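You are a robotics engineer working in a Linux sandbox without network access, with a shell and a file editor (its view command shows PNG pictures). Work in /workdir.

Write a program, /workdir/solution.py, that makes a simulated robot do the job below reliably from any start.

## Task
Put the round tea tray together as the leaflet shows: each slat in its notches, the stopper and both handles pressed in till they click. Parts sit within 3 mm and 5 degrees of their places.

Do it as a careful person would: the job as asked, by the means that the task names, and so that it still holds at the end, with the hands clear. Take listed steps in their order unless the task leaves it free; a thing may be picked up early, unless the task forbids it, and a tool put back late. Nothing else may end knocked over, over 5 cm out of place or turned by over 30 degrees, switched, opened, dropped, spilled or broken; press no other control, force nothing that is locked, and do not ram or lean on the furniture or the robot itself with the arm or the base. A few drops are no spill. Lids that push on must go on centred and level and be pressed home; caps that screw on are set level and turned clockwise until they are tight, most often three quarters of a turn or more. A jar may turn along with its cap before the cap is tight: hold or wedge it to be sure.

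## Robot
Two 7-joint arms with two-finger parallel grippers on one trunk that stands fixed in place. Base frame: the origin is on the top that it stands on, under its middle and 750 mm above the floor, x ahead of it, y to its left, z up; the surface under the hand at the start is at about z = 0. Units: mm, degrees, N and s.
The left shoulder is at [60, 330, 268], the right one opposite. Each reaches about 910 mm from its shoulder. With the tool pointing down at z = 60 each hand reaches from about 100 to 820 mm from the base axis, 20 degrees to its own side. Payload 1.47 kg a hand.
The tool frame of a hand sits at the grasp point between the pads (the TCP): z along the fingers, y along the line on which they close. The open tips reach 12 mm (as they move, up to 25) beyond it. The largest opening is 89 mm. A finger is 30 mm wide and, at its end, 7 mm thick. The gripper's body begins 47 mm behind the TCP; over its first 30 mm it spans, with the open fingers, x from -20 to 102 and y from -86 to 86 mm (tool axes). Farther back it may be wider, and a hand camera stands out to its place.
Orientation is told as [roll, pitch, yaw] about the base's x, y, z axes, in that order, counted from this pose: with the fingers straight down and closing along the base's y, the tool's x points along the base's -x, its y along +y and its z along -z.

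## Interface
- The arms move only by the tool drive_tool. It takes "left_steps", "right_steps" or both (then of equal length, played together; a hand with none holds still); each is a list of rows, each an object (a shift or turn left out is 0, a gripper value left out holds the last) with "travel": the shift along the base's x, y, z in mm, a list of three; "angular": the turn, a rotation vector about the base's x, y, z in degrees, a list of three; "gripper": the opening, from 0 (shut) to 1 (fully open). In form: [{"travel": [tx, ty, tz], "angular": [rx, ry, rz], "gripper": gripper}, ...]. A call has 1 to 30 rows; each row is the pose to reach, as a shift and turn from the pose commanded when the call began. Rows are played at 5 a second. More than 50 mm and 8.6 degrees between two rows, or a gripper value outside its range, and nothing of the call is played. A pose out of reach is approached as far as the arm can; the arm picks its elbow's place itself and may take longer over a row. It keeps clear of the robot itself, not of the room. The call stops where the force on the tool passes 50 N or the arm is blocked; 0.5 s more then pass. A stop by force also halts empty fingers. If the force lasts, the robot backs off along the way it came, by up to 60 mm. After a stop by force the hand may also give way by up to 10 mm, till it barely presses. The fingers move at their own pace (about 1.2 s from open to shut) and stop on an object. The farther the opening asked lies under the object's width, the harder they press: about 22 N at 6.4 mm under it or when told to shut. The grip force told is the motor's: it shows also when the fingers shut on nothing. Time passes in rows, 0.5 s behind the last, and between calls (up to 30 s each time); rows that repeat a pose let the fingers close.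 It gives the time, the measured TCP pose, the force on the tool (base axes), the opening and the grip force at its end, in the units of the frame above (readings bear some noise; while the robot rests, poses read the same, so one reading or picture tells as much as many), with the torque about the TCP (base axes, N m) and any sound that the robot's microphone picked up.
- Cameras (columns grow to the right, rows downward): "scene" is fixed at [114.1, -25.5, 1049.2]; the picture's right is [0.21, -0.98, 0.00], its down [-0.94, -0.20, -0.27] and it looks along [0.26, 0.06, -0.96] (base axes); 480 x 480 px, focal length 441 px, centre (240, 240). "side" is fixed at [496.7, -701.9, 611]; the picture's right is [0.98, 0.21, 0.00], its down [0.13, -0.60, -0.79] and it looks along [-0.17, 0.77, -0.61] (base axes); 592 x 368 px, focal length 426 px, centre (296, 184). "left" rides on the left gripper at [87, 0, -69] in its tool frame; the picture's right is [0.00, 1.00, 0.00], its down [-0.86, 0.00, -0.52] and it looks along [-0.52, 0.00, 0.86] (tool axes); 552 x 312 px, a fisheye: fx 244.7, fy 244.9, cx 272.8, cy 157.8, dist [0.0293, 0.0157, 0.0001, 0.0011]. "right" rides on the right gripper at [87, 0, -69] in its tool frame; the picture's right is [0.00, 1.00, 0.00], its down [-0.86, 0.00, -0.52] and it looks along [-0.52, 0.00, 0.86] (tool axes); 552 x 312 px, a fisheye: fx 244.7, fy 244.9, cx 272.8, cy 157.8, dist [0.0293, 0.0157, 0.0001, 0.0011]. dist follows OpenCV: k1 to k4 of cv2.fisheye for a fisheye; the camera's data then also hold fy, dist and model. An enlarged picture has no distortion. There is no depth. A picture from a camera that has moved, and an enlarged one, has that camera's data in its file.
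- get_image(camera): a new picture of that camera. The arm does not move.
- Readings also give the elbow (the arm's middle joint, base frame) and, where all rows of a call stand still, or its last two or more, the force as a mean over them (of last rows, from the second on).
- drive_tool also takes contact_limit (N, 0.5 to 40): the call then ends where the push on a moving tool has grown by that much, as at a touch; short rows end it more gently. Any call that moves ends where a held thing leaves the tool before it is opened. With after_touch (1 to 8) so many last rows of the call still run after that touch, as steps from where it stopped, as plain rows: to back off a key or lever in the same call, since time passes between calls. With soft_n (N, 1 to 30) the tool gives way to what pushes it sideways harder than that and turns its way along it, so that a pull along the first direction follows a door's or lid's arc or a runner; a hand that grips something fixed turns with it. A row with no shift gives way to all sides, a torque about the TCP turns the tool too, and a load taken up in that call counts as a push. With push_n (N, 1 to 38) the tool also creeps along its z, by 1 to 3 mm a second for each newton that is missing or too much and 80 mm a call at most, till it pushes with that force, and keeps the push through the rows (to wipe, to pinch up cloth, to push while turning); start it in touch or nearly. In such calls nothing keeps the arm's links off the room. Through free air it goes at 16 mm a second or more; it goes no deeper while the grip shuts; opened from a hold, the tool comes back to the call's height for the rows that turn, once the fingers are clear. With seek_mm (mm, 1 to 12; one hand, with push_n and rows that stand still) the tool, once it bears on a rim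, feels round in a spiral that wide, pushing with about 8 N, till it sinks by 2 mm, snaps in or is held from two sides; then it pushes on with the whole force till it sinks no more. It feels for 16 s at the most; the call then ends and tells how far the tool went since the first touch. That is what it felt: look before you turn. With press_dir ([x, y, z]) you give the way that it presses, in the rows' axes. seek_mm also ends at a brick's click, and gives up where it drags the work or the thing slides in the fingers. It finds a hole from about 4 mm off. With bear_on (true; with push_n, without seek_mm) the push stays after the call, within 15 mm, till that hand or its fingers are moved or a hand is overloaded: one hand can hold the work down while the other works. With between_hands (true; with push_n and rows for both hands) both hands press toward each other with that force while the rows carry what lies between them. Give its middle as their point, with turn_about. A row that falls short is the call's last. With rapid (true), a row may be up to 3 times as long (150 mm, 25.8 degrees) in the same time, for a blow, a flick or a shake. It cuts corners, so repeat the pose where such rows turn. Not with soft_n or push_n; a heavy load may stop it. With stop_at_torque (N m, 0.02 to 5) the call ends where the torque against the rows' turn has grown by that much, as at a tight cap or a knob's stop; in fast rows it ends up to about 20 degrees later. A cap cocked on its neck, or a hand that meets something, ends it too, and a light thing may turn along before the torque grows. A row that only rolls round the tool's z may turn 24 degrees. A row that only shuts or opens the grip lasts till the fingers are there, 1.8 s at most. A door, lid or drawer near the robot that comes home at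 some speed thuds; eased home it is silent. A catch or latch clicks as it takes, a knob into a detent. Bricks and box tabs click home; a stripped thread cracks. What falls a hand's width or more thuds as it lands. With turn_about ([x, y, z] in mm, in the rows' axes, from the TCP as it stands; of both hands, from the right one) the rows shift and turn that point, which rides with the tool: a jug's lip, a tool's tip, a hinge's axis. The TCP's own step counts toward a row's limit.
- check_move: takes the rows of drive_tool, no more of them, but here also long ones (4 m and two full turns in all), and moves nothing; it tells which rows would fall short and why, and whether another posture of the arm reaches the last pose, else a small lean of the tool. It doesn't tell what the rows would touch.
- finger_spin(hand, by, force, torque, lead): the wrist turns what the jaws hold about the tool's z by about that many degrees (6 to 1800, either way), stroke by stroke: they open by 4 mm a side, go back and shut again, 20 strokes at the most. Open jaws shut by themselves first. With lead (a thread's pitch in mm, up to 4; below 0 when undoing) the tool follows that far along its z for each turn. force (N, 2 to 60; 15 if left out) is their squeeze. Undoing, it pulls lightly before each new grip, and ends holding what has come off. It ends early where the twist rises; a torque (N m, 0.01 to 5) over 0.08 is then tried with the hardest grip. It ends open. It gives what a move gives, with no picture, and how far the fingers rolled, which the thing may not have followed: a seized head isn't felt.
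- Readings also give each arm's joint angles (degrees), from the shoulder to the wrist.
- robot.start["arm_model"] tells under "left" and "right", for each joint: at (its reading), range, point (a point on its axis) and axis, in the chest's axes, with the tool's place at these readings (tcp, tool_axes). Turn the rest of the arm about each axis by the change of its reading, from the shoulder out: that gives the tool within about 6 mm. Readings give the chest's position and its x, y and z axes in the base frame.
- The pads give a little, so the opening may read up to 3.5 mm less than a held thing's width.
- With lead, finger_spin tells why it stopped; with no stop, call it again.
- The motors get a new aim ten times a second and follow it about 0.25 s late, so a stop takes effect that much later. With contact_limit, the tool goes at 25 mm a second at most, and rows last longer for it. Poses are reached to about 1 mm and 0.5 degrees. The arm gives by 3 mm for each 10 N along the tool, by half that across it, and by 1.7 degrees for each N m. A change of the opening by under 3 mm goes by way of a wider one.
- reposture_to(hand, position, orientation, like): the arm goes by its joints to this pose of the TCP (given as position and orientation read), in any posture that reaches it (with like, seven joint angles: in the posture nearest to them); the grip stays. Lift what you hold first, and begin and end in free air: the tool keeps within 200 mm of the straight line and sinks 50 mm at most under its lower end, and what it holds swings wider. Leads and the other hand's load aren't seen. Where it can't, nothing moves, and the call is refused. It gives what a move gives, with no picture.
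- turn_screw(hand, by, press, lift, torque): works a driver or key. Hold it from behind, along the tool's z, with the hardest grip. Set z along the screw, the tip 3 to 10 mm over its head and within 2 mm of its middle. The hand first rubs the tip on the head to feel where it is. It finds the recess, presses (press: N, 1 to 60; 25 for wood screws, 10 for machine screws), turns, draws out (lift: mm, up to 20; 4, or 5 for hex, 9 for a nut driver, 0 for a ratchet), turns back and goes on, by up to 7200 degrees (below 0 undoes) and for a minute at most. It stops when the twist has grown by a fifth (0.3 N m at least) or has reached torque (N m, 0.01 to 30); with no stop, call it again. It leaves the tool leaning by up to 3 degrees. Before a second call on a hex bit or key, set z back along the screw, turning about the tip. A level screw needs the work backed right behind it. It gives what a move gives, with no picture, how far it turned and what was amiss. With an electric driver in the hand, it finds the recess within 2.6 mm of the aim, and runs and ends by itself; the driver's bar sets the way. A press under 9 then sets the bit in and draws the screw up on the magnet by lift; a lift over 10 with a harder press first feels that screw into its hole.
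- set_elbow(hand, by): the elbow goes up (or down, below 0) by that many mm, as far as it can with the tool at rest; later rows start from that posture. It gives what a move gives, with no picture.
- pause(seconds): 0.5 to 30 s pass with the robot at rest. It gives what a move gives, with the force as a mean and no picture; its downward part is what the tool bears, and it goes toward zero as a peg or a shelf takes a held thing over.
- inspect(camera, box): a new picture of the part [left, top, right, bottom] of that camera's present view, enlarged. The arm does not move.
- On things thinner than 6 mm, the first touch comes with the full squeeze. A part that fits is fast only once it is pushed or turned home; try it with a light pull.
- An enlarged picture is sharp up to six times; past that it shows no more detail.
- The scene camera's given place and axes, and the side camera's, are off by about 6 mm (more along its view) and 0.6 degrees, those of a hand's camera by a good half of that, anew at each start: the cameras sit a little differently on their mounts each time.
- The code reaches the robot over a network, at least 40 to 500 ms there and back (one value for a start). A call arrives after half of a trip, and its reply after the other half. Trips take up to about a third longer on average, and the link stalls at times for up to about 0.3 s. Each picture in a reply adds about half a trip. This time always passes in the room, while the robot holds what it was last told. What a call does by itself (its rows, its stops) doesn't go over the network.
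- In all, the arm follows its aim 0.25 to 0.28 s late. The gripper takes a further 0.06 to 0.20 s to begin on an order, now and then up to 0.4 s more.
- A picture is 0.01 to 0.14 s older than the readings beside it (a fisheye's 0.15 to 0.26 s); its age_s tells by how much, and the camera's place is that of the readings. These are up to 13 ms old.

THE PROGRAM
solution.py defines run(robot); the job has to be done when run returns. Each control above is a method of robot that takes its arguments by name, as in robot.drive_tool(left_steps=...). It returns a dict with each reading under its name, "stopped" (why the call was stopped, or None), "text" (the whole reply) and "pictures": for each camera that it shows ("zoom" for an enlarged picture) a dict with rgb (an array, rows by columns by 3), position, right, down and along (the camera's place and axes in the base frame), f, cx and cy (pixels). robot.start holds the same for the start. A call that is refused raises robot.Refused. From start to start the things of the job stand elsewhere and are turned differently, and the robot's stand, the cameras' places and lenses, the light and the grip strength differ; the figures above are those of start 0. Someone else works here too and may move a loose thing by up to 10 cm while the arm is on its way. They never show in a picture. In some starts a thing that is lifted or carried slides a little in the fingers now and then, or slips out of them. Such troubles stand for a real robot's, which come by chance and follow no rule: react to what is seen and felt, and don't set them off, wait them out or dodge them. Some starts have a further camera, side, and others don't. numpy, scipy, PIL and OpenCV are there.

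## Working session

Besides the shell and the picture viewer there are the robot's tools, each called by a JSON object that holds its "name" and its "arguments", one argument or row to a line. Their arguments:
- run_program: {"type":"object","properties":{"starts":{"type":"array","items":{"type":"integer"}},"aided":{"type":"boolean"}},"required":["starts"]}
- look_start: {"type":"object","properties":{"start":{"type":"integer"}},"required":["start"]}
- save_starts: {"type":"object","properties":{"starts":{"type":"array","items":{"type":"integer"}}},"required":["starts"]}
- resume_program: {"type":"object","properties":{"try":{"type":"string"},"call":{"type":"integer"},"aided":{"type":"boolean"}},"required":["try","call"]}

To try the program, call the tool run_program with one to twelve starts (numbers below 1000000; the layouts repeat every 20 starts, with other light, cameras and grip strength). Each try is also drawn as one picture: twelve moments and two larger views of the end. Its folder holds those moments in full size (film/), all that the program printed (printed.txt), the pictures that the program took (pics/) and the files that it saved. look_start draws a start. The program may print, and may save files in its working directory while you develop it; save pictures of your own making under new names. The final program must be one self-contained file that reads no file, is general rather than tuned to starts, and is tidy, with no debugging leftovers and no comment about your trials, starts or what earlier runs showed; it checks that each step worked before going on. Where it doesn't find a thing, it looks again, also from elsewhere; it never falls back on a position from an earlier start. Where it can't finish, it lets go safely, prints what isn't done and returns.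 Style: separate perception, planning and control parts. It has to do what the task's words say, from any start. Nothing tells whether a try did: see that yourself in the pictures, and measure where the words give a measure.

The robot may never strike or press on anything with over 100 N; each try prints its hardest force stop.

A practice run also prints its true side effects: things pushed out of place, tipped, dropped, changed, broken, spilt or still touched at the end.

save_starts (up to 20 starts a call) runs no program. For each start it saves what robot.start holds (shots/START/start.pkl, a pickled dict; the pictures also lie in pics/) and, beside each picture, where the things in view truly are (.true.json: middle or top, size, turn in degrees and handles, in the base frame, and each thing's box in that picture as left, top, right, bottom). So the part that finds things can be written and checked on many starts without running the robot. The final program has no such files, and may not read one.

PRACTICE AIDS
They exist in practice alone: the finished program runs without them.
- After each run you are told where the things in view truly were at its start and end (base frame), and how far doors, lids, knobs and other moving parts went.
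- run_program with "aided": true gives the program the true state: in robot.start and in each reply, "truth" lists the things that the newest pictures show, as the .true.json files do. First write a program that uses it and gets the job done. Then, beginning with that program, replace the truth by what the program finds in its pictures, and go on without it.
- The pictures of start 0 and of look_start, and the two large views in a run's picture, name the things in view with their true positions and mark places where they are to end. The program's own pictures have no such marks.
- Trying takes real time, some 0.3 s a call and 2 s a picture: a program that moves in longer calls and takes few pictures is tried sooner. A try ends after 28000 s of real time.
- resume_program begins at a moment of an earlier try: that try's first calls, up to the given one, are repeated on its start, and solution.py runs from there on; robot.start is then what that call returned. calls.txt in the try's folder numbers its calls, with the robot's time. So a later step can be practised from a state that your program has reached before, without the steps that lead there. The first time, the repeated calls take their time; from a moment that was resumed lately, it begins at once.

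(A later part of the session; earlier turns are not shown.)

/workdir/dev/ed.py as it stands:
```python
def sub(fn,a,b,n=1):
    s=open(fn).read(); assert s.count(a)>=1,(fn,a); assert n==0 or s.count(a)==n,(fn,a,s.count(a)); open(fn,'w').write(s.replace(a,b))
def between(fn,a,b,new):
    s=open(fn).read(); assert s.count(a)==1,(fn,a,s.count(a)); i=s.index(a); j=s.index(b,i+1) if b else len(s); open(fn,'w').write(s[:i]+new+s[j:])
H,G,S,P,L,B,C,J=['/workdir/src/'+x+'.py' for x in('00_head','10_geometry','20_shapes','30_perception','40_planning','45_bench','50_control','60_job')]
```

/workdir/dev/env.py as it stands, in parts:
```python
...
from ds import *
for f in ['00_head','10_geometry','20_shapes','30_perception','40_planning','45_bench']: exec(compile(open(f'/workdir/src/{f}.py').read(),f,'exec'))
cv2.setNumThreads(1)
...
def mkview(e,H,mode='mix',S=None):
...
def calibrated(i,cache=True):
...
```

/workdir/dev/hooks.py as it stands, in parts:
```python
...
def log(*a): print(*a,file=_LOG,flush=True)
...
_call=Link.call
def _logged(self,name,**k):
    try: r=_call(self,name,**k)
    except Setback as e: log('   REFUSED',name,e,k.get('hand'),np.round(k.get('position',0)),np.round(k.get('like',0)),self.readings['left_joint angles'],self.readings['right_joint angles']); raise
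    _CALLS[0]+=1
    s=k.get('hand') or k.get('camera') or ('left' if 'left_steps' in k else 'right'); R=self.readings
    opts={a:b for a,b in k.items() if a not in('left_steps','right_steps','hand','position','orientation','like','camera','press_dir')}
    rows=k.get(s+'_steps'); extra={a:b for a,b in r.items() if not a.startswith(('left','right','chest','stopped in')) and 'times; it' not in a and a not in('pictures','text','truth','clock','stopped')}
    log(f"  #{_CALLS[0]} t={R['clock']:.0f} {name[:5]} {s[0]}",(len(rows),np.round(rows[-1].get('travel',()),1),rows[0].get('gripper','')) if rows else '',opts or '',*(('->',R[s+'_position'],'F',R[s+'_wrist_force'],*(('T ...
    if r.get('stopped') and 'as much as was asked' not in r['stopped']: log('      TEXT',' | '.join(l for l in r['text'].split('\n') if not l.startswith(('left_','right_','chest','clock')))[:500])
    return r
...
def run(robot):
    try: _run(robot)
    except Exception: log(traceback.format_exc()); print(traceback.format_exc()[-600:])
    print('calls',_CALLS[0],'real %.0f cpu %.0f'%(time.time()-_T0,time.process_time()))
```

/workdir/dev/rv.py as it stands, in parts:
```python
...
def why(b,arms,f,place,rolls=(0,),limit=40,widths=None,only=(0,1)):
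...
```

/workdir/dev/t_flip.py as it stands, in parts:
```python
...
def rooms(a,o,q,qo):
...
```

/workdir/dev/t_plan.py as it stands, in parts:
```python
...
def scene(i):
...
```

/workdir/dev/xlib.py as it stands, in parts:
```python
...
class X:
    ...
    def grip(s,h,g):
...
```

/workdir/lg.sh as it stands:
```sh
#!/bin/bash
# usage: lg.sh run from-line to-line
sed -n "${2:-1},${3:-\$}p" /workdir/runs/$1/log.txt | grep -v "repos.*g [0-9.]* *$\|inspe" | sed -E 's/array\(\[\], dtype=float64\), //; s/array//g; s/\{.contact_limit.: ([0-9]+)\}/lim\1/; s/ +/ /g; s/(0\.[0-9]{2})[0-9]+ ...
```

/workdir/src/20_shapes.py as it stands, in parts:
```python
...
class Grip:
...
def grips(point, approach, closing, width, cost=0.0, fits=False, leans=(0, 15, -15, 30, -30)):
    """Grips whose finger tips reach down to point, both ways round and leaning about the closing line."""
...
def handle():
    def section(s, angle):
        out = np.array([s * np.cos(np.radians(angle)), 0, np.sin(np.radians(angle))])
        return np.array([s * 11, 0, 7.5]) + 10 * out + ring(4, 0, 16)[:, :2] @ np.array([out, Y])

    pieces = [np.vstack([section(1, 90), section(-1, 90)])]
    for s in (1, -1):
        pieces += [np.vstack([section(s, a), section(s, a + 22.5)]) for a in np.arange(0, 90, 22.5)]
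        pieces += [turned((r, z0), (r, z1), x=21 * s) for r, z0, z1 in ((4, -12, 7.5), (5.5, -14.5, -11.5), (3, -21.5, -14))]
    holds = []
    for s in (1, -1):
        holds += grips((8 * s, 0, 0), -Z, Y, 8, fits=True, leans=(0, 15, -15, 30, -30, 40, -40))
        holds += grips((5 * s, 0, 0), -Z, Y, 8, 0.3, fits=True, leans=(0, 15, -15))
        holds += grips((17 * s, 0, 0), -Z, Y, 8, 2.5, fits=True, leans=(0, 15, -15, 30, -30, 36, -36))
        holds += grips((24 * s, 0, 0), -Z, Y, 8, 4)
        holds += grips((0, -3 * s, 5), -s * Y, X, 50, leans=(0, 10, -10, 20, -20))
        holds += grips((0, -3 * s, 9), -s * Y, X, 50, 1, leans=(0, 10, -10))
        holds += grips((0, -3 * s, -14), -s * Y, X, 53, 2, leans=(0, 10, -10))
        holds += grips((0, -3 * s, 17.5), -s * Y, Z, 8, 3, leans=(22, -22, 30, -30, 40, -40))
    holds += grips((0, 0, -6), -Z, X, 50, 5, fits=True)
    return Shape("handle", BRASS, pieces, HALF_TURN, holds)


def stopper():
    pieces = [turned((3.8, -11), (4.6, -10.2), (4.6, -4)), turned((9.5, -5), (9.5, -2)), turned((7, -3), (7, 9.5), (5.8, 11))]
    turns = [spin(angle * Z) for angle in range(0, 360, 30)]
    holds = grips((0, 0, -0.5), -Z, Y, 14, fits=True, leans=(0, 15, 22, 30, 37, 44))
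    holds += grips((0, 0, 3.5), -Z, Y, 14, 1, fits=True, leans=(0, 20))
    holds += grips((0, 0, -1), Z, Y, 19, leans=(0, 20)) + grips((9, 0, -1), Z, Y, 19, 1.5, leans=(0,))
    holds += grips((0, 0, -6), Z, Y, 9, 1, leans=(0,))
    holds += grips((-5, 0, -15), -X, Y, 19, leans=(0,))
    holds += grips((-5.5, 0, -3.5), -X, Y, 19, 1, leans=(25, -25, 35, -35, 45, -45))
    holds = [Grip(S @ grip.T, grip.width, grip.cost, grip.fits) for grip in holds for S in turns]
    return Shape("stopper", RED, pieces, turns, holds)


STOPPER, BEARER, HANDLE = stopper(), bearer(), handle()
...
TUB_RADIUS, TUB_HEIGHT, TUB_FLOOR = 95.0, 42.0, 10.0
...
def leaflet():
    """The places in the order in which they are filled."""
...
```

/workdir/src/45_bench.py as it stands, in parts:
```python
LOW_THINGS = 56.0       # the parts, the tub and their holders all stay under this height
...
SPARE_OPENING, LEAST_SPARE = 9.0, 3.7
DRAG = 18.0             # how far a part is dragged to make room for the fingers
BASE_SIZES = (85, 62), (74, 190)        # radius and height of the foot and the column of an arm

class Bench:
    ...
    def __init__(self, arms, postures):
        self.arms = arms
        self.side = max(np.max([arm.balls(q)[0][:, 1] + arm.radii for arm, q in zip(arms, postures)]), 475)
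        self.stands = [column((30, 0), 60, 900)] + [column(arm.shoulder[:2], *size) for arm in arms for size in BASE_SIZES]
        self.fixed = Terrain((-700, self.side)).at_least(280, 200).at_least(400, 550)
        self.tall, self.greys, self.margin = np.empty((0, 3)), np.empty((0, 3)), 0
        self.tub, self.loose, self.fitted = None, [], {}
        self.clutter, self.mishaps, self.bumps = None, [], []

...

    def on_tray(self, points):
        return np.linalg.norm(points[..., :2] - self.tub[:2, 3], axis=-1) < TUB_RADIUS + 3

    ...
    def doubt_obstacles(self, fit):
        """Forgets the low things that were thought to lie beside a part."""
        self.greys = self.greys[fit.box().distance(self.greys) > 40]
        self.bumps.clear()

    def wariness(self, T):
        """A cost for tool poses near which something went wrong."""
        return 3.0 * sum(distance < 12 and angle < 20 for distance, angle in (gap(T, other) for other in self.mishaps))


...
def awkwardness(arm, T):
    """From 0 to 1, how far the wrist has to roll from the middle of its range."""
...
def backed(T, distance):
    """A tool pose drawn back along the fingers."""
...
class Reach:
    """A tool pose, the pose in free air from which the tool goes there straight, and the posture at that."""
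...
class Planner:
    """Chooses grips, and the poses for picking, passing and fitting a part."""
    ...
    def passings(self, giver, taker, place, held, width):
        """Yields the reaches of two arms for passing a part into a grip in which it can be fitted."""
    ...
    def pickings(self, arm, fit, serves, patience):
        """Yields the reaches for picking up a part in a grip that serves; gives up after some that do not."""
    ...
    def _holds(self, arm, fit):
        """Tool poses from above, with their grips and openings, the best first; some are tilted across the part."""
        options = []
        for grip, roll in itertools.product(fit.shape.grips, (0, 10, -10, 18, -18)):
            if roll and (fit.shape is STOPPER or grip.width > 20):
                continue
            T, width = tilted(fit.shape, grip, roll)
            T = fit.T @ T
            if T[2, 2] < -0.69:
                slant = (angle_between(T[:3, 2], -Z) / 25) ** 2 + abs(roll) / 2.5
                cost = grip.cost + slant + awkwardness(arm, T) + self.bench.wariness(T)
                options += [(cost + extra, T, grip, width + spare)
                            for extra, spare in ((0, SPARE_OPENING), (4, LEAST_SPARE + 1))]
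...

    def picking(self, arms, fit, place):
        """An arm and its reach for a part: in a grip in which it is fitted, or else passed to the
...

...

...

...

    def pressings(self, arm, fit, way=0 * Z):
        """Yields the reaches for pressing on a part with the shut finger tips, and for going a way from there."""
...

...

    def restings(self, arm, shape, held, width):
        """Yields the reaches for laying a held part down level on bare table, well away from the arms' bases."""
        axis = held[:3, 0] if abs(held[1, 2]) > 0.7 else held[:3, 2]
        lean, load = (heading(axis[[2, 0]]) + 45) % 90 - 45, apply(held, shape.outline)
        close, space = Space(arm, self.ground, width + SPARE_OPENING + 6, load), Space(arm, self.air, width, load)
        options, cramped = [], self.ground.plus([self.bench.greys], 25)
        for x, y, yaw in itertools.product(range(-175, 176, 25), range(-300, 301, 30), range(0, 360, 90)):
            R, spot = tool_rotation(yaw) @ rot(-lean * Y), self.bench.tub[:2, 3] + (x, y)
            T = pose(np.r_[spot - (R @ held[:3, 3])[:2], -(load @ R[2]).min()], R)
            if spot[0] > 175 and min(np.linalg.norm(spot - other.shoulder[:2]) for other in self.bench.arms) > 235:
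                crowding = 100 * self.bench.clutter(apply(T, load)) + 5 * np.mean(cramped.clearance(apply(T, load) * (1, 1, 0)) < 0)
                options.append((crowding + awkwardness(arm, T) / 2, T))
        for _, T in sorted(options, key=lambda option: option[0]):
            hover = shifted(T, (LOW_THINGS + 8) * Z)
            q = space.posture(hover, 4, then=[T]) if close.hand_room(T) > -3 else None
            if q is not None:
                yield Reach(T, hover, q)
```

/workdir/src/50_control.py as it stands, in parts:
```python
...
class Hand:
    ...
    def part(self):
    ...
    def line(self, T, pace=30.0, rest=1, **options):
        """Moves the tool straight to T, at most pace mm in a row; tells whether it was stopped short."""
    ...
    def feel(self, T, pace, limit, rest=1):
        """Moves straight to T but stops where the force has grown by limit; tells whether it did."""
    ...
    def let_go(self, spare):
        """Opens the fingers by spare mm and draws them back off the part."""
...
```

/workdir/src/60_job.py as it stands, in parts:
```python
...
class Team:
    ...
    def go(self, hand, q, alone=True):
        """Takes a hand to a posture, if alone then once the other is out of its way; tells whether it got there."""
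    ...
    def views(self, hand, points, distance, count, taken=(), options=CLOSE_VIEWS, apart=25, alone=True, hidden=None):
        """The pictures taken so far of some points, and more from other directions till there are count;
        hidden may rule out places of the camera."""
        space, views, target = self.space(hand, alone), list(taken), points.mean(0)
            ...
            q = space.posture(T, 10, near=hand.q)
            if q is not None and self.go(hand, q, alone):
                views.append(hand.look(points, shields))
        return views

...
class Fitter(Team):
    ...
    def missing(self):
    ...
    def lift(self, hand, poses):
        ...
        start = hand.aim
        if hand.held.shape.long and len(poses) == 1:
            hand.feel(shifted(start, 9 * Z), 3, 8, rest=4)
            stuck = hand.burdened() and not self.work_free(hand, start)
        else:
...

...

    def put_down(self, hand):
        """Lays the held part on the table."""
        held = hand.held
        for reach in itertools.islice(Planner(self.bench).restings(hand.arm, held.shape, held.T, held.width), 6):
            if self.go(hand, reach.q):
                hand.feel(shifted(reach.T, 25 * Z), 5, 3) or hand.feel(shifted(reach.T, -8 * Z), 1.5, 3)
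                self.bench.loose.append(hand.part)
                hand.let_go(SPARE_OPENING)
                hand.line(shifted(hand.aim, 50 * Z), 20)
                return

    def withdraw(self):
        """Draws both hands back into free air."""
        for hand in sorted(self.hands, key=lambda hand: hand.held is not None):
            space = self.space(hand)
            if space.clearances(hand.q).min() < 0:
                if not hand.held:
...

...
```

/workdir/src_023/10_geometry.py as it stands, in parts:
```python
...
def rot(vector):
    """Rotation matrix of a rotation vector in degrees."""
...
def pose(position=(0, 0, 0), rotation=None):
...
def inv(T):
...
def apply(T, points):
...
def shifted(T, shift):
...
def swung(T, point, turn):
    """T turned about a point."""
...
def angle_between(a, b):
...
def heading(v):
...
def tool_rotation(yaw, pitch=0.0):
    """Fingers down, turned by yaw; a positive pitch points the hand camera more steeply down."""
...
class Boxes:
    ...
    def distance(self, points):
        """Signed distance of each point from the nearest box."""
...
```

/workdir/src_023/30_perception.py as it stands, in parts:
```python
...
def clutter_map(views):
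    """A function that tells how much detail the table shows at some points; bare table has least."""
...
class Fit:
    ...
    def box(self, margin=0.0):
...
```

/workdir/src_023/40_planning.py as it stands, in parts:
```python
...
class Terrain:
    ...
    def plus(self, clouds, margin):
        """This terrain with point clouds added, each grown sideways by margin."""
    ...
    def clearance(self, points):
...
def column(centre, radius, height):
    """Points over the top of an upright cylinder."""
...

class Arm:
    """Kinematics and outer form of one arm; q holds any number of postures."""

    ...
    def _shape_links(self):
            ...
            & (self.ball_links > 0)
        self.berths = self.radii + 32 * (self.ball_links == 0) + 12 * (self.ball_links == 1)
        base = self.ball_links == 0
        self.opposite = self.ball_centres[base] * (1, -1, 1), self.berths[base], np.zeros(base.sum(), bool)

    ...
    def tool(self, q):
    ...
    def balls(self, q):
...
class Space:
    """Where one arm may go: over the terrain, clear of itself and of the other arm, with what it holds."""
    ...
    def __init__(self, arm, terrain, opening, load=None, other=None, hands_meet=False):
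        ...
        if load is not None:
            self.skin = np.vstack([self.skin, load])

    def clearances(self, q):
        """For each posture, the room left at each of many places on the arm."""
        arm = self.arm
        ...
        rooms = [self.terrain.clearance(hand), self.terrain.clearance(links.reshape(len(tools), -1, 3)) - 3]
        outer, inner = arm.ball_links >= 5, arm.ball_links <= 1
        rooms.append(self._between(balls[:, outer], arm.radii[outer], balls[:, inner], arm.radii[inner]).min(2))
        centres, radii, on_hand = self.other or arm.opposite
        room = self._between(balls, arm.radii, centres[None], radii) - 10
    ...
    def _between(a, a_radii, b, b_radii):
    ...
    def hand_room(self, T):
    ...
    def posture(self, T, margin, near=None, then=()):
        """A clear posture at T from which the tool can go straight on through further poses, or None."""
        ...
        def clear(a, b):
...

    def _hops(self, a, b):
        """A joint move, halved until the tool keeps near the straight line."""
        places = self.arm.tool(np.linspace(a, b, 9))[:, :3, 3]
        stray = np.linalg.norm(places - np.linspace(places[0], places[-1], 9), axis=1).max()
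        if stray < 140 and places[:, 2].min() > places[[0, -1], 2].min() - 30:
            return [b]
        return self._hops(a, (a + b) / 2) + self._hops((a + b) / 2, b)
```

```bash
cd /workdir/dev; cp -r ../src ../src_026; cat > e_tmp.py <<'EOF'
from ed import *
# --- planning: keep the robot from seeking ways of its own
sub(L,'''class Arm:
    """Kinematics''','''POST, POST_RADIUS = np.array([30, 0]), 60       # the robot's trunk


class Arm:
    """Kinematics''')
sub(L,'''        self.berths = self.radii + 32 * (self.ball_links == 0) + 12 * (self.ball_links == 1)
''','''        self.berths = self.radii + 32 * (self.ball_links == 0) + 12 * (self.ball_links == 1)
        self.own_berths = self.radii + 18 * (self.ball_links == 4)
''')
sub(L,'''            self.skin = np.vstack([self.skin, load])
''','''            self.skin = np.vstack([self.skin, load])
        self.off_robot = slice(len(self.skin) + arm.link_balls.sum() * len(self.AROUND), None)
''')
sub(L,'''"""For each posture, the room left at each of many places on the arm."""''','''"""For each posture, the room left at many places on the arm: first over the terrain, then off the robot."""''')
sub(L,'''        outer, inner = arm.ball_links >= 5, arm.ball_links <= 1
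        rooms.append(self._between(balls[:, outer], arm.radii[outer], balls[:, inner], arm.radii[inner]).min(2))
''','''        outer, inner = arm.ball_links >= 4, arm.ball_links <= 1
        rooms.append(self._between(balls[:, outer], arm.own_berths[outer], balls[:, inner], arm.radii[inner]).min(2))
        rooms.append(np.linalg.norm(balls[..., :2] - POST, axis=2) - arm.radii - POST_RADIUS + 15)
''')
between(L,'    def _hops(self, a, b):',None,'''    def _hops(self, a, b):
        """A joint move, split so that the robot has no cause to seek a way of its own, which would not heed the room:
        the tool keeps near the straight line, and a hop ends wherever the arm passes close by the robot itself."""
        steps = np.linspace(a, b, 13)
        places, room = self.arm.tool(steps)[:, :3, 3], self.clearances(steps)[:, self.off_robot]
        stray = np.linalg.norm(places - np.linspace(places[0], places[-1], 13), axis=1).max()
        passing = room[:, room.min(0) < np.minimum(room[[0, -1]].min(0) - 3, 50)]
        if stray > 140 or places[:, 2].min() < places[[0, -1], 2].min() - 30:
            via = steps[6]
        elif passing.size and np.abs(b - a).max() > 15:
            via = steps[passing.min(1).argmin().clip(2, 10)]
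        else:
            return [b]
        return self._hops(a, via) + self._hops(via, b)
''')
sub(B,'column((30, 0), 60, 900)','column(POST, POST_RADIUS, 900)')
sub(J,'''            if q is not None and self.go(hand, q, alone):
                views.append''','''            if q is not None and (alone or np.abs(q - hand.q).max() < 100) and self.go(hand, q, alone):
                views.append''')
sub(J,'''        hidden may rule out places of the camera."""''','''        hidden may rule out places of the camera. Beside the other hand, the arm makes no wide swings."""''')
# --- grips
sub(S,'''        holds += grips((0, -3 * s, 5), -s * Y, X, 50, leans=(0, 10, -10, 20, -20))
        holds += grips((0, -3 * s, 9), -s * Y, X, 50, 1, leans=(0, 10, -10))
        holds += grips((0, -3 * s, -14), -s * Y, X, 53, 2, leans=(0, 10, -10))
        holds += grips((0, -3 * s, 17.5), -s * Y, Z, 8, 3, leans=(22, -22, 30, -30, 40, -40))
''','''        holds += grips((0, -4 * s, 5), -s * Y, X, 50, leans=(0, 20, -20))
        holds += grips((0, -4 * s, 8), -s * Y, X, 50, 0.5, leans=(0, 10, -10))
        holds += grips((0, -4.5 * s, -14), -s * Y, X, 53, 2, leans=(0, 10, -10))
        holds += grips((0, -3.8 * s, 17.5), -s * Y, Z, 8, 3, leans=(22, -22, 30, -30, 40, -40))
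''')
sub(S,'''    holds += grips((-5, 0, -15), -X, Y, 19, leans=(0,))
''','''    for grip, swing in itertools.product(grips((-5, 0, -15), -X, Y, 19, leans=(0,)), (0, 9, 16)):
        holds.append(Grip(swung(grip.T, -3.5 * Z, swing * Y), 19, swing / 20, False))
''')
# --- picking
sub(B,'''            if T[2, 2] < -0.69:
''','''            if T[2, 2] < -0.69 and self.bench.wariness(T) < 2 * MISHAP_COST:
''')
sub(B,'''        return 3.0 * sum(distance''','''        return MISHAP_COST * sum(distance''')
sub(B,'''BASE_SIZES =''','''MISHAP_COST = 3.0
BASE_SIZES =''')
sub(B,'''        """Forgets the low things that were thought to lie beside a part."""
        self.greys = self.greys[fit.box().distance(self.greys) > 40]
        self.bumps.clear()
''','''        """Forgets the low things that were thought to lie beside a part, and the grips that have failed."""
        self.greys = self.greys[fit.box().distance(self.greys) > 40]
        self.bumps, self.mishaps = [], []
''')
between(B,'    def picking(self, arms, fit, place):','    def pressings(','''    def picking(self, arms, fit, place, any_grip=True):
        """An arm and its reach for a part: in a grip in which it is fitted, or else passed to the
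        other arm, or else in any grip, to lay it where it is easier to take."""
        def direct(arm, grip):
            return grip.fits and self.fits_in(arm, place, grip)

        def passed(arm, grip):
            return any(self.passings(arm, arms[arm is arms[0]], place, inv(grip.T), grip.width))

        demands = [(direct, 30), (passed, 10)] + [(lambda *_: True, 0)] * any_grip
        for (serves, patience), arm in itertools.product(demands, arms):
            for reach in self.pickings(arm, fit, partial(serves, arm), patience):
                return arm, reach
        return None, None

    def lifting(self, T, fit):
        """The tool poses that lift a part. It is first drawn out from under the tub's ear if it lies there,
        and from beside an arm's base it leaves the way the tool came."""
        cloud, poses = apply(inv(self.bench.tub), fit.cloud), []
        under = cloud[(np.abs(cloud[:, 0]) < 35) & (np.abs(cloud[:, 1]) > 93) & (np.abs(cloud[:, 1]) < 118)]
        rise = max(LOW_THINGS + 8 - fit.cloud[:, 2].min(), 25)
        if len(under) and under[:, 2].max() < TUB_HEIGHT - 9:
            outward = np.sign(under[0, 1]) * (119 - np.abs(under[:, 1]).min()) * self.bench.tub[:3, 1]
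            poses = [shifted(T, 4 * Z), shifted(T, 4 * Z + outward)]
        elif self.bench.base_distance(fit.T[:2, 3]) < 150:
            return [shifted(T, 8 * Z), backed(shifted(T, 8 * Z), (rise - 8) / -T[2, 2])]
        return poses + [shifted(poses[-1] if poses else T, rise * Z)]

''')
sub(B,'''    def on_tray(self, points):''','''    def base_distance(self, spot):
        return min(np.linalg.norm(spot - arm.shoulder[:2]) for arm in self.arms)

    def on_tray(self, points):''')
between(B,'    def restings(self',None,'''    def restings(self, arm, shape, held, width):
        """Yields the reaches for laying a held part down level on bare table, well away from the arms' bases.
        No more than two in a row have the same heading."""
        axis = held[:3, 0] if abs(held[1, 2]) > 0.7 else held[:3, 2]
        lean, load = (heading(axis[[2, 0]]) + 45) % 90 - 45, apply(held, shape.outline)
        close, space = Space(arm, self.ground, width + SPARE_OPENING + 6, load), Space(arm, self.air, width, load)
        options, cramped, offered = [], self.ground.plus([self.bench.greys], 25), Counter()
        for x, y, yaw in itertools.product(range(-175, 176, 25), range(-300, 301, 30), range(0, 360, 45)):
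            R, spot = tool_rotation(yaw) @ rot(-lean * Y), self.bench.tub[:2, 3] + (x, y)
            T = pose(np.r_[spot - (R @ held[:3, 3])[:2], -(load @ R[2]).min()], R)
            if spot[0] > 175 and self.bench.base_distance(spot) > 235:
                laid = apply(T, load)
                crowding = 100 * self.bench.clutter(laid) + 5 * np.mean(cramped.clearance(laid * (1, 1, 0)) < 0)
                options.append((crowding + awkwardness(arm, T) / 2, yaw, T))
        for _, yaw, T in sorted(options, key=lambda option: option[0]):
            hover = shifted(T, (LOW_THINGS + 8) * Z)
            q = space.posture(hover, 4, then=[T]) if offered[yaw] < 2 and close.hand_room(T) > -3 else None
            if q is not None:
                offered[yaw] += 1
                yield Reach(T, hover, q)
''')
sub(B,'''        No more than two in a row have the same heading."""''','''        No more than two have the same heading."""''')
between(J,'    def put_down(self, hand):','    def withdraw(','''    def put_down(self, hand):
        """Lays the held part on the table, if possible so that it can then be taken in a grip that serves."""
        held, planner = hand.held, Planner(self.bench)
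        place = next(place for place in self.missing() if place.shape is held.shape)
        options = list(planner.restings(hand.arm, held.shape, held.T, held.width))
        handy = (reach for reach in options[:10]
                 if planner.picking(self.bench.arms, Fit(reach.T @ held.T, held.shape), place, any_grip=False)[0])
        for reach in itertools.islice(itertools.chain(handy, options), 6):
            if self.go(hand, reach.q):
                hand.feel(shifted(reach.T, 25 * Z), 5, 3) or hand.feel(shifted(reach.T, -8 * Z), 1.5, 3)
                self.bench.loose.append(hand.part)
                hand.let_go(SPARE_OPENING)
                hand.line(shifted(hand.aim, 50 * Z), 20)
                return

''')
sub(J,'''        if hand.held.shape.long and len(poses) == 1:
''','''        if hand.held.shape.long and poses[0][2, 3] > start[2, 3] + 6:
''')
EOF
python e_tmp.py; python - <<'EOF'
s=open('hooks.py').read()
s=s.replace("""    if r.get('stopped') and 'as much""","""    if name=='reposture_to':
        dq=np.abs(np.array(R[s+'_joint angles'])-k['like']).max(); took=R['clock']-_c0
        log('      Q',s[0],np.round(_q0).astype(int),np.round(k['like']).astype(int),'dev %.0f'%dq,np.round(R[s+'_joint angles']).astype(int) if dq>8 else '','took %.1f cpu %.1f'%(took,_cpu),'other',np.round(R[('left' if s=='right' else 'right')+'_joint angles']).astype(int))
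    if r.get('stopped') and 'as much""")
s=s.replace("""def _logged(self,name,**k):
""","""_CPU=[0]
def _logged(self,name,**k):
    _c0=self.readings['clock']; _q0=self.readings.get(str(k.get('hand'))+'_joint angles'); _cpu=time.process_time()-_CPU[0]; _CPU[0]=time.process_time()
""")
s=s.replace("""    print('calls',""","""    print('leant:',open('log.txt').read().count('TEXT the'),end=' ')
    print('calls',""")
open('hooks.py','w').write(s)
EOF
sed -i 's/grep -v "repos/grep -v "^ *Q \\|repos/' ../lg.sh; time python t_plan.py 1 12 8 14 19
```

```text
Traceback (most recent call last):
  File "/workdir/dev/t_plan.py", line 33, in <module>
    a,r=P.picking(order,f,place); o=order[a is order[0]]
        ~~~~~~~~~^^^^^^^^^^^^^^^
  File "45_bench", line 266, in picking
  File "45_bench", line 235, in pickings
  File "45_bench", line 262, in passed
  File "45_bench", line 198, in passings
  File "45_bench", line 197, in <genexpr>
  File "45_bench", line 174, in <lambda>
  File "45_bench", line 185, in fitting
  File "45_bench", line 178, in aims
  File "40_planning", line 219, in __init__
AttributeError: 'NoneType' object has no attribute 'link_balls'

real	0m2.451s
user	0m2.950s
sys	0m0.134s
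```

```bash
cd /workdir/dev; cat > e_tmp.py <<'EOF'
from ed import *
sub(L,'''        self.off_robot = slice(len(self.skin) + arm.link_balls.sum() * len(self.AROUND), None)
''','')
sub(L,'''        steps = np.linspace(a, b, 13)
        places, room = self.arm.tool(steps)[:, :3, 3], self.clearances(steps)[:, self.off_robot]
''','''        steps, over_terrain = np.linspace(a, b, 13), len(self.skin) + self.arm.link_balls.sum() * len(self.AROUND)
        places, room = self.arm.tool(steps)[:, :3, 3], self.clearances(steps)[:, over_terrain:]
''')
EOF
python e_tmp.py; (python t_plan.py 0 1 2 3 4 5 6 7 8 9 > /tmp/p1.txt 2>&1 &) ; python t_plan.py 10 11 12 13 14 15 16 17 18 19 > /tmp/p2.txt 2>&1; sleep 20; cat /tmp/p1.txt /tmp/p2.txt; python t_flip.py
```

```text
0 fence 529 0.0 0.0 0.0 0.0 0.0 0.6 0.0 0.0 0.6 0.6>0.0@187 0.0 5.6 5s
1 fence 529 far0.5>1.0@132 0.6 0.0 0.0 0.0 0.0 0.0 0.0 0.0 0.0 3.1 0.0 3s
2 fence 532 0.6 0.0 0.0 0.0 0.0 0.0 0.0 0.0 0.6>0.0@187 0.0 0.0>0.3@147 7.0MOVE 9s
3 fence 530 3.4 0.0 0.0 0.0 0.6 0.0 0.6 0.0 0.0 0.0 0.0 0.0 2s
4 fence 531 0.0 0.0 0.0 0.6 0.0 0.6r>0.0@237 0.0 0.6 0.0 0.0 3.1 0.0 4s
5 fence 577 1.0>0.0@220 0.0 0.6 0.6 0.6 0.6 0.6 0.6 0.0 0.0 0.8>0.3@151 2.2 3s
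6 fence 572 0.0 NONE(bearer [300. -40.   5.] drags [([-0.0, 18.0], [True, True])]) 0.6 0.0 0.0 0.0 0.6 0.0 0.0 0.0r 0.0 5.6 2s
7 fence 571 0.0 0.0 0.0 0.0 0.0 3.5>0.0@205 1.2>0.0@186[5s] 0.0 0.6 0.0 far1.0>0.3@151 0.0 11s
8 fence 529 1.0>0.0@170 0.0 0.0 0.0 0.0 0.0 0.0 0.0 0.0 0.0 0.0 5.2MOVE 5s
9 fence 483 0.6 2.8 0.0 0.0 0.0 0.6 0.0 0.0 0.0 0.0 0.0 0.0 1s
10 fence 530 2.2 0.0 0.0 0.0 0.0 0.0 0.0 0.0 0.0 0.0 0.0 0.0 3s
11 fence 530 2.6MOVE 0.0 0.0 0.0 0.0 0.6 0.0 0.0 0.0 0.0 0.6 2.5 4s
12 fence 584 2.2 0.0 0.0>0.0@207 0.6 0.0 0.6 0.6 0.0 1.1r 0.6 1.0>0.3@147 4.6rn 5s
13 fence 484 0.0 2.2 0.0>0.0@167 2.2 0.6>0.0@147 0.0 0.0 0.6 0.0 0.6>0.0@147 0.0 0.0 6s
14 fence 581 2.0 0.0 0.0 0.0 0.0 0.6 0.6 0.6 0.0 0.0 1.0>0.3@191 0.0 3s
15 fence 480 0.0 0.0 0.0 0.0 0.0 1.1 0.0 0.0 0.0 0.0 0.0 5.2MOVE 3s
16 fence 530 0.0 0.0 0.0 0.6>0.0@187 0.6 2.2 0.6 0.0 0.0 0.0 0.0 4.2MOVE 7s
17 fence 482 0.6 0.0 0.6 0.0 0.0 0.6>0.0@237 0.6>0.0@147 0.0 0.0 0.0 0.8>0.3@151 0.6 7s
18 fence 483 0.0 0.6 0.0 0.0 0.0 0.0 0.0 1.1 1.1r 0.0 0.0 7.2 2s
19 fence 532 1.2 0.0 2.0 0.0 0.0 0.0 0.0 2.2 0.0 0.0 2.2>0.0@136 0.6 2s
026_start508 left from [  6. -16.   0. 139.  27.  75.  51.] right [ 59.  16.   0. 116.   7.  51.  53.]
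   (-140, -30, 1.5) [146. 114. 239.] [  25.  -95.   50.  160.   35.   83. -144.] other 93/-60 self 64/64 None
026_start504 left from [ -0. -45.   0. 136.  -0.  89.  -0.] right [ 54.  21.   0. 108.  14.  60.  46.]
   (-140, -30, 1) [235. 110. 184.] [  26.  -68.   50.  170.   28.   50. -139.] other 25/-16 self 46/46 5
       hop [ -6. -93.   2. 115.  28.  99. -88.] [ 55. 201. 596.] other 213/143 self 256/165 stray 63 sink 0
       hop [   7.  -83.   21.  137.   27.   80. -110.] [190. 118. 470.] other 99/99 self 193/193 stray 19 sink 0
       hop [  19.  -74.   39.  158.   26.   62. -130.] [232.  90. 287.] other 42/39 self 118/118 stray 14 sink 0
       hop [  25.  -69.   48.  168.   26.   53. -141.] [235. 110. 200.] other 26/26 self 57/57 stray 3 sink 0
       hop [  26.  -68.   50.  170.   28.   50. -139.] [235. 110. 184.] other 25/25 self 46/46 stray 0 sink 0
   (120, -30, 1.25) [327. 215. 212.] [  2. -33.   0. 152.  31.  70.  65.] other 30/30 self 162/162 1
       hop [  2. -33.   0. 152.  31.  70.  65.] [327. 215. 212.] other 30/30 self 162/162 stray 11 sink 0
   (-140, -15, 1.25) [228. 110. 237.] [  32.  -54.   25.  157.   10.   64. -137.] other 38/1 self 106/106 3
       hop [-14. -85.  17. 123. -23. 106. -55.] [111. 363. 539.] other 206/143 self 187/164 stray 38 sink 0
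       hop [  25.  -59.   24.  151.    5.   71. -123.] [255. 145. 295.] other 35/35 self 125/125 stray 71 sink 0
       hop [  32.  -54.   25.  157.   10.   64. -137.] [228. 110. 237.] other 38/31 self 106/106 stray 2 sink 0
026_start504 left from [  1. -33.   0. 152.  32.  70.  65.] right [ 54.  21.   0. 108.  14.  60.  46.]
   (-140, -30, 1) [235. 110. 184.] [  26.  -68.   50.  170.   28.   50. -139.] other 25/-55 self 46/46 4
       hop [ -5. -87.   2. 123.  44.  90. -55.] [112. 155. 609.] other 214/28 self 275/162 stray 98 sink 0
       hop [  12.  -76.   28.  149.   35.   68. -102.] [228.  76. 375.] other 27/27 self 165/165 stray 28 sink 0
       hop [  16.  -74.   34.  154.   33.   63. -111.] [233.  75. 322.] other 31/26 self 140/140 stray 1 sink 0
       hop [  26.  -68.   50.  170.   28.   50. -139.] [235. 110. 184.] other 25/25 self 46/46 stray 8 sink 0
   (-140, -15, 1.25) [228. 110. 237.] [  32.  -54.   25.  157.   10.   64. -137.] other 38/-51 self 106/106 4
       hop [-13. -79.  17. 131.  -7.  96. -23.] [204. 323. 475.] other 207/30 self 160/158 stray 40 sink 0
       hop [  9. -67.  21. 144.   1.  81. -78.] [272. 219. 371.] other 55/55 self 156/156 stray 15 sink 0
       hop [  25.  -58.   24.  153.    7.   69. -118.] [253. 139. 281.] other 31/31 self 134/134 stray 7 sink 0
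       hop [  32.  -54.   25.  157.   10.   64. -137.] [228. 110. 237.] other 38/30 self 106/106 stray 2 sink 0
   (-140, -30, 1.5) [147. 114. 241.] [  23.  -97.   50.  160.   36.   84. -145.] other 121/-23 self 63/63 None
023_start411 left from [  2. -33.   0. 153.  32.  70.  65.] right [ 55.  20.   0. 110.  14.  60.  47.]
   (-140, -15, 1.25) [228. 110. 236.] [  32.  -54.   25.  157.   10.   64. -137.] other 29/-58 self 107/107 None
   (-140, -30, 1.5) [147. 114. 240.] [  24.  -96.   50.  160.   35.   84. -144.] other 112/-29 self 64/64 None
023_start416 left from [  6. -17.   0. 138.  27.  75.  52.] right [ 60.  15.   0. 119.   0.  46.  60.]
   (-140, -30, 1.5) [148. 114. 240.] [  25.  -95.   50.  160.   35.   83. -144.] other 82/-64 self 64/64 None
```

```bash
cd /workdir/dev; sed -i "s#open(f'/workdir/src/{f}.py')#open(__import__('os').environ.get('SRC','/workdir/src')+f'/{f}.py')#" env.py; (SRC=/workdir/src_026 python t_plan.py 0 1 2 3 4 5 6 7 8 9 > /tmp/p1o.txt 2>&1 &) ; SRC=/workdir/src_026 python t_plan.py 10 11 12 13 14 15 16 17 18 19 > /tmp/p2o.txt 2>&1; sleep 15; cat /tmp/p1o.txt /tmp/p2o.txt | awk '{print $1, $4, "...", $(NF-2), $(NF-1)}'
```

```text
0 0.0 ... 0.0 2.2
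1 2.6MOVE ... 3.1 0.0
2 0.6 ... 0.2>0.3@148 5.2MOVE[4s]
3 3.4 ... 0.0 0.0
4 0.0 ... 3.1 0.0
5 1.0>0.0@220 ... 0.2>0.3@150 2.2
6 0.0 ... 0.0 5.6
7 0.0 ... far0.2>0.3@148 0.0
8 1.0>0.0@220 ... 0.0 4.2MOVE
9 0.6 ... 0.0 0.0
10 2.2 ... 0.0 0.0
11 2.6MOVE ... 0.6 2.5
12 2.2 ... 1.0>0.3@147 4.6rn
13 0.0 ... 0.0 0.0
14 2.0 ... 1.0>0.3@152 0.0
15 0.0 ... 0.0 5.2MOVE
16 0.0 ... 0.0 4.2MOVE
17 0.6 ... 0.2>0.3@150 0.6
18 0.0 ... 0.0 7.2
19 0.6 ... 2.2>0.0@137 0.6
```

```bash
cd /workdir/dev; cat > t_move.py <<'EOF'
from t_plan import *
np.set_printoptions(precision=1,suppress=True,linewidth=200)
for i in map(int,sys.argv[1:]):
    b,arms=scene(i); L,T,S,H,tub=calibrated(i); b.clutter=clutter_map([mkview(e,H) for e in L if e['tag']=='survey' and e['k']==0])
    for place in leaflet():
        f=next((f for f in b.loose if f.shape is place.shape),None)
        if not f.shape.long:
            P=Planner(b,f); order=sorted(arms,key=lambda a:np.linalg.norm(a.shoulder-f.T[:3,3])); a,r=P.picking(order,f,place)
            print(i,f.shape.name,f.T[:3,3],'tilt %.0f'%angle_between(f.T[:3,2],Z),'tool z',r.T[:3,2].round(2),r.grip.width,r.grip.T[:3,3],r.q.round())
        b.loose.remove(f)
        if not f.shape.long and not P.picking(order,f,place,False)[0]:
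            t0=time.time(); P=Planner(b); held=inv(r.grip.T); opts=list(P.restings(a,f.shape,held,r.grip.width)); print('   options',len(opts),'%.1fs'%(time.time()-t0))
            for o in opts[:6]:
                t0=time.time(); g=Fit(o.T@held,f.shape); a2,r2=P.picking(arms,g,place,False)
                print('    ',g.T[:3,3],'axis z',g.T[:3,2],r2 and (arms.index(a2),r2.grip.width,r2.grip.cost,r2.grip.fits),'%.1fs'%(time.time()-t0))
        b.fitted[place]=place.T
EOF
python t_move.py 0 1 2 8 11 12 15 16 18
```

```text
0 stopper [ 338.3 -293.5   19.3] tilt 1 tool z [ 0.  0. -1.] 14 [ 0.   0.  24.3] [  7. -24.   0. 166.   0.  37.   5.]
0 handle [ 486.8 -294.5   22.3] tilt 0 tool z [-0.  0. -1.] 8 [-8.   0.  24.6] [  4.   4.   0. 137.   1.  39. 119.]
0 handle [ 198.4 -298.6   22.4] tilt 1 tool z [-0.3 -0.1 -1. ] 50 [ 0.   0.2 19.7] [ 58. -56. -50. 172. -38.  76.  24.]
1 stopper [ 166.6 -209.2    9.1] tilt 98 tool z [-0.  0. -1.] 19 [ 17.8   0.  -18. ] [ 55.  28.  25. 106. -15.  50.  91.]
1 handle [ 195.7 -354.7   21.9] tilt 1 tool z [-0.2  0.2 -1. ] 8 [-17.4   0.   27.7] [ 20. -56. -50. 172. -33.  71.  49.]
1 handle [ 342.3 -247.8   32.3] tilt 1 tool z [-0.  0. -1.] 8 [-8.   0.  24.6] [ 15. -20.   0. 159.   1.  41.  14.]
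2 stopper [ 257.  -298.6   19.2] tilt 1 tool z [ 0.  -0.3 -1. ] 14 [ 0.   0.4 27.4] [ 47. -44. -25. 174. -36.  60. 142.]
2 handle [ 343.2 -294.8   14.6] tilt 67 tool z [-0.4  0.2 -0.9] 50 [ 0.  18.4  5. ] [ -5.   0.   0. 140.  13.  64.  -7.]
2 handle [ 209.6 -242.    10.5] tilt 80 tool z [-0.4  0.3 -0.9] 8 [-6.3 25.  17.5] [  1. -23.   0. 164.  22.  65.   9.]
   options 16 0.5s
     [ 477.  -300.4    5.5] axis z [0.7 0.7 0. ] (0, 50, 0.0, False) 0.7s
     [ 452.  -300.4    5.5] axis z [0.7 0.7 0. ] (0, 50, 0.0, False) 0.9s
     [177.  -90.4   5.5] axis z [-1.  0.  0.] (0, 50, 0.0, False) 0.7s
     [ 177.  -120.4    5.5] axis z [-1.  0.  0.] (0, 50, 0.0, False) 0.8s
     [ 477.  -300.4    5.5] axis z [-0.7 -0.7  0. ] (0, 50, 0.0, False) 0.9s
     [ 452.  -300.4    5.5] axis z [-0.7 -0.7  0. ] (0, 50, 0.0, False) 1.0s
8 stopper [ 389.7 -340.8   11.5] tilt 179 tool z [ 0.  0. -1.] 9 [  0.    0.  -30.6] [ -2. -13.   0. 156.   1.  36.  -8.]
8 handle [ 500.9 -305.7   23.7] tilt 1 tool z [-0.  0. -1.] 8 [ 8.   0.  24.6] [  3.   8.   0. 131.   1.  41.  10.]
8 handle [ 222.4 -241.2   10.7] tilt 81 tool z [-0.3  0.2 -0.9] 8 [-1.5 25.2 17.5] [ 14. -29.   0. 167.  16.  60.   4.]
   options 16 0.5s
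     [ 176.8 -120.1    5.5] axis z [0.7 0.7 0. ] (0, 50, 0.0, False) 0.6s
     [ 176.8 -120.1    5.5] axis z [-1.  0.  0.] (0, 50, 0.0, False) 0.8s
     [176.8 -90.1   5.5] axis z [-1.  0.  0.] (0, 50, 0.0, False) 0.7s
     [176.8 -90.1   5.5] axis z [0.7 0.7 0. ] (0, 50, 0.0, False) 0.6s
     [176.8  59.9   5.5] axis z [-0.7  0.7  0. ] (0, 50, 0.0, False) 0.6s
     [176.8  89.9   5.5] axis z [-0.7  0.7  0. ] (0, 50, 0.0, False) 0.6s
11 stopper [ 333.4 -340.7    8.9] tilt 100 tool z [-0.2  0.6 -0.8] 19 [23.5  0.  -2.4] [ -29.    0.    0.  143.   27.   67. -133.]
   options 16 0.5s
     [177.1 -89.6   9.5] axis z [ 0.7 -0.7 -0. ] (0, 19, 0.0, False) 0.3s
     [227.1 120.4   9.5] axis z [-0.7 -0.7 -0. ] (0, 19, 0.0, False) 0.4s
     [177.1 -89.6   9.5] axis z [ 1.  0. -0.] (0, 19, 0.0, False) 0.3s
     [227.1 120.4   9.5] axis z [ 0.7 -0.7 -0. ] (0, 19, 0.0, False) 0.4s
     [227.1 120.4   9.5] axis z [-1.  0. -0.] (0, 19, 0.0, False) 0.5s
     [227.1 120.4   9.5] axis z [ 1.  0. -0.] (0, 19, 0.0, False) 0.5s
11 handle [ 220.1 -390.5   22. ] tilt 1 tool z [-0.3  0.1 -1. ] 8 [ 8.4  0.  27.7] [-18. -31.   0. 168.  -2.  59.  -7.]
11 handle [ 449.7 -259.8   22.1] tilt 1 tool z [ 0. -0. -1.] 8 [-17.    0.   24.6] [ 12.  -4.   0. 147.  -2.  36.  22.]
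12 stopper [ 156.7 -239.4   18.8] tilt 3 tool z [ 0.1 -0.5 -0.9] 14 [ 0.   1.6 28.7] [ 50. -35.  25. 170.  -1.  68. 154.]
12 handle [ 351.9 -198.3    9.6] tilt 88 tool z [-0.3  0.2 -0.9] 50 [ 0.  22.4  4.9] [  10.   -2.    0.  142.   21.   56. -107.]
12 handle [ 154.2 -308.7   21.9] tilt 1 tool z [-0.4 -0.1 -0.9] 8 [-24.4   0.   27.7] [ 28. -39. -25. 170. -15.  72.  61.]
   options 16 0.5s
     [351.9 139.9  21.5] axis z [-0. -0.  1.] (0, 8, 0.0, True) 0.0s
     [351.9 -40.1  21.5] axis z [-0. -0.  1.] (0, 8, 0.5625, True) 0.0s
     [351.9 -70.1  21.5] axis z [ 0. -0.  1.] (0, 8, 0.0, True) 0.0s
     [ 401.9 -250.1   21.5] axis z [0. 0. 1.] (0, 8, 0.0, True) 0.0s
     [351.9 -40.1  21.5] axis z [0. 0. 1.] (0, 8, 0.0, True) 0.0s
     [ 401.9 -250.1   21.5] axis z [0. 0. 1.] (0, 8, 0.0, True) 0.0s
15 stopper [ 434.4 -320.4   10.1] tilt 2 tool z [ 0. -0. -1.] 14 [ 0.   0.  24.3] [  3.  -4.   0. 148.  -3.  36.  14.]
15 handle [ 302.1 -278.7   30.4] tilt 1 tool z [-0.  0. -1.] 8 [ 8.   0.  24.6] [ 12. -31.   0. 168.   1.  44.  -6.]
15 handle [ 183.1 -274.7    9.6] tilt 97 tool z [-0.2 -0.3 -0.9] 8 [-1.5 25.2 17.5] [ 42. -32.   0. 168.  -5.  67.   9.]
   options 15 0.6s
     [176.6   9.6   5.5] axis z [-0.7  0.7  0. ] (0, 50, 0.0, False) 0.5s
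     [176.6   9.6   5.5] axis z [-1.  0.  0.] (0, 50, 0.0, False) 0.5s
     [ 476.6 -350.4    5.5] axis z [ 0.7 -0.7  0. ] (0, 50, 0.0, False) 0.6s
     [176.6  39.6   5.5] axis z [-0.7  0.7  0. ] (0, 50, 0.0, False) 0.6s
     [ 476.6 -350.4    5.5] axis z [ 1. -0.  0.] (0, 53, 2.0, False) 0.4s
     [176.6  39.6   5.5] axis z [-1.  0.  0.] (0, 50, 0.0, False) 0.5s
16 stopper [ 301.2 -345.7   11.2] tilt 1 tool z [ 0. -0. -1.] 14 [ 0.   0.  24.3] [ -3. -35.   0. 173.  -1.  41.   1.]
16 handle [ 454.3 -291.7   22. ] tilt 1 tool z [-0.  0. -1.] 8 [-8.   0.  24.6] [  4.  -1.   0. 143.   1.  38. 109.]
16 handle [ 359.6 -291.8   15.9] tilt 92 tool z [ 0.   0.1 -1. ] 8 [-0.8 24.8 17.5] [   0.  -24.    0.  166.   11.   37. -103.]
   options 16 0.5s
     [176.9 -90.3   5.5] axis z [-1.  0.  0.] (0, 50, 0.0, False) 0.7s
     [226.9 149.7   5.5] axis z [ 0. -1.  0.] (0, 50, 0.0, False) 0.7s
     [226.9 149.7   5.5] axis z [0. 1. 0.] (0, 50, 0.0, False) 0.8s
     [176.9  59.7   5.5] axis z [-0.7  0.7  0. ] (0, 50, 0.0, False) 0.6s
     [176.9 -90.3   5.5] axis z [-0.7  0.7  0. ] (0, 50, 0.0, False) 0.6s
     [176.9 -60.3   5.5] axis z [-1.  0.  0.] (0, 50, 0.0, False) 0.5s
18 stopper [ 405.8 -329.6   10.5] tilt 4 tool z [ 0.  -0.1 -1. ] 14 [ 0.   0.  24.3] [  2. -10.   0. 154.  -6.  36. -19.]
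18 handle [ 253.6 -327.5   30. ] tilt 1 tool z [-0.  0. -1.] 8 [ 8.   0.  24.6] [ 41. -65. -50. 174. -47.  69.  19.]
18 handle [ 362.5 -211.1   22.4] tilt 1 tool z [ 0.5  0.1 -0.9] 50 [ 0.   0.5 21.2] [ 58. -41. -50. 176. -94.  31. -95.]
```

```bash
cd /workdir; grep "== grasp.*handle\|REFUSED" runs/026_start500/log.txt | cut -c1-250; cd dev; cat > q_tmp.py <<'EOF'
from t_plan import *
from rv import why
np.set_printoptions(precision=1,suppress=True,linewidth=200)
b,arms=scene(0); f=[f for f in b.loose if f.shape is HANDLE and f.T[0,3]<250][0]
for p in leaflet()[:-1]: b.fitted[p]=p.T
b.loose=[f]
why(b,arms,f,leaflet()[-1],limit=24,only=(0,))
EOF
python q_tmp.py
```

```text
   REFUSED reposture_to reposture_to was refused: it found no way there; nothing moved right [256. -63. 160.] [ 26. -52.  50. 175.  88.  22. -57.] [0.2, -45.1, -0.1, 135.9, -0.2, 89.0, 0.1] [50.6, 0.2, 3.4, 140.0, -0.3, 39.8, -5.9]
   REFUSED reposture_to reposture_to was refused: it found no way there; nothing moved left [256.  62. 160.] [ 26. -52.  50. 175.  88.  22. -57.] [45.5, -2.4, 8.2, 139.0, 0.7, 43.2, -35.6] [0.2, -45.1, -0.2, 135.9, -0.1, 89.0, 0.0]
   REFUSED reposture_to reposture_to was refused: it found no way there; nothing moved right [263. -73. 208.] [ 26. -60.  25. 176.  74.  38.  14.] [34.7, -17.7, 2.1, 157.7, 66.9, 48.1, 145.5] [0.0, -44.9, -0.1, 135.8, 0.1, 89.2, -0.2]
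== grasp right T [ 484.4 -301.9   47.5] yaw -115.8 pitch 0.4 roll 178.6 grip (8, 0.0, array([-8. ,  0. , 24.6])) handle[ 487.2 -294.6   22.9]   [real 1080 cpu 30]
== grasp right T [ 202.6 -307.7   51.4] yaw -67.4 pitch -30.6 roll 178.5 grip (8, 2.25, array([-9.5,  0. , 29. ])) handle[ 198.2 -298.9   22.5]   [real 1177 cpu 33]
-330 8 0.0 [-8.  0. 25.] z [-0.  0. -1.] x [ 0.4 -0.9 -0. ] room 14.2 hover 11 0 0 False False
-330 8 0.0 [ 8.  0. 25.] z [-0.  0. -1.] x [ 0.4 -0.9 -0. ] room 14.4 hover 11 0 0 False False
-330 8 0.0 [ 8.  0. 25.] z [-0.  0. -1.] x [-0.4  0.9  0. ] room 14.4 hover 11 0 0 False False
-330 8 0.0 [-8.  0. 25.] z [-0.  0. -1.] x [-0.4  0.9  0. ] room 14.2 hover 11 0 0 False False
-330 8 0.3 [-5.  0. 25.] z [-0.  0. -1.] x [ 0.4 -0.9 -0. ] room 14.3 hover 11 0 0 False False
-330 8 0.3 [ 5.  0. 25.] z [-0.  0. -1.] x [ 0.4 -0.9 -0. ] room 14.4 hover 11 0 0 False False
-330 8 0.3 [ 5.  0. 25.] z [-0.  0. -1.] x [-0.4  0.9  0. ] room 14.4 hover 11 0 0 False False
-330 8 0.3 [-5.  0. 25.] z [-0.  0. -1.] x [-0.4  0.9  0. ] room 14.3 hover 11 0 0 False False
-330 8 0.6 [-8.  0. 28.] z [ 0.1 -0.2 -1. ] x [ 0.4 -0.9  0.2] room 13.4 hover 10 0 0 False False
-330 8 0.6 [ 8.  0. 28.] z [ 0.1 -0.2 -1. ] x [ 0.4 -0.9  0.2] room 13.6 hover 10 0 0 False False
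-330 8 0.6 [-8.  0. 28.] z [-0.1  0.2 -1. ] x [ 0.4 -0.9 -0.3] room 14.3 hover 9 1 -20.0 False False
-330 8 0.6 [ 8.  0. 28.] z [-0.1  0.2 -1. ] x [ 0.4 -0.9 -0.3] room 14.5 hover 9 0 0 False False
-330 8 0.6 [ 8.  0. 28.] z [ 0.1 -0.2 -1. ] x [-0.4  0.9 -0.2] room 13.6 hover 10 0 0 False False
-330 8 0.6 [-8.  0. 28.] z [ 0.1 -0.2 -1. ] x [-0.4  0.9 -0.2] room 13.4 hover 10 0 0 False False
-330 8 0.6 [ 8.  0. 28.] z [-0.1  0.2 -1. ] x [-0.4  0.9  0.3] room 14.5 hover 9 0 0 False False
-330 8 0.6 [-8.  0. 28.] z [-0.1  0.2 -1. ] x [-0.4  0.9  0.3] room 14.3 hover 9 0 0 False False
-330 8 0.9 [-5.  0. 28.] z [ 0.1 -0.2 -1. ] x [ 0.4 -0.9  0.2] room 13.5 hover 10 0 0 False False
-330 8 0.9 [ 5.  0. 28.] z [ 0.1 -0.2 -1. ] x [ 0.4 -0.9  0.2] room 13.6 hover 10 0 0 False False
-330 8 0.9 [-5.  0. 28.] z [-0.1  0.2 -1. ] x [ 0.4 -0.9 -0.3] room 14.3 hover 9 1 -21.0 False False
-330 8 0.9 [ 5.  0. 28.] z [-0.1  0.2 -1. ] x [ 0.4 -0.9 -0.3] room 14.4 hover 9 0 0 False False
-330 8 0.9 [ 5.  0. 28.] z [ 0.1 -0.2 -1. ] x [-0.4  0.9 -0.2] room 13.6 hover 10 0 0 False False
-330 8 0.9 [-5.  0. 28.] z [ 0.1 -0.2 -1. ] x [-0.4  0.9 -0.2] room 13.5 hover 10 0 0 False False
-330 8 0.9 [ 5.  0. 28.] z [-0.1  0.2 -1. ] x [-0.4  0.9  0.3] room 14.4 hover 9 0 0 False False
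-330 8 0.9 [-5.  0. 28.] z [-0.1  0.2 -1. ] x [-0.4  0.9  0.3] room 14.3 hover 9 0 0 False False
```

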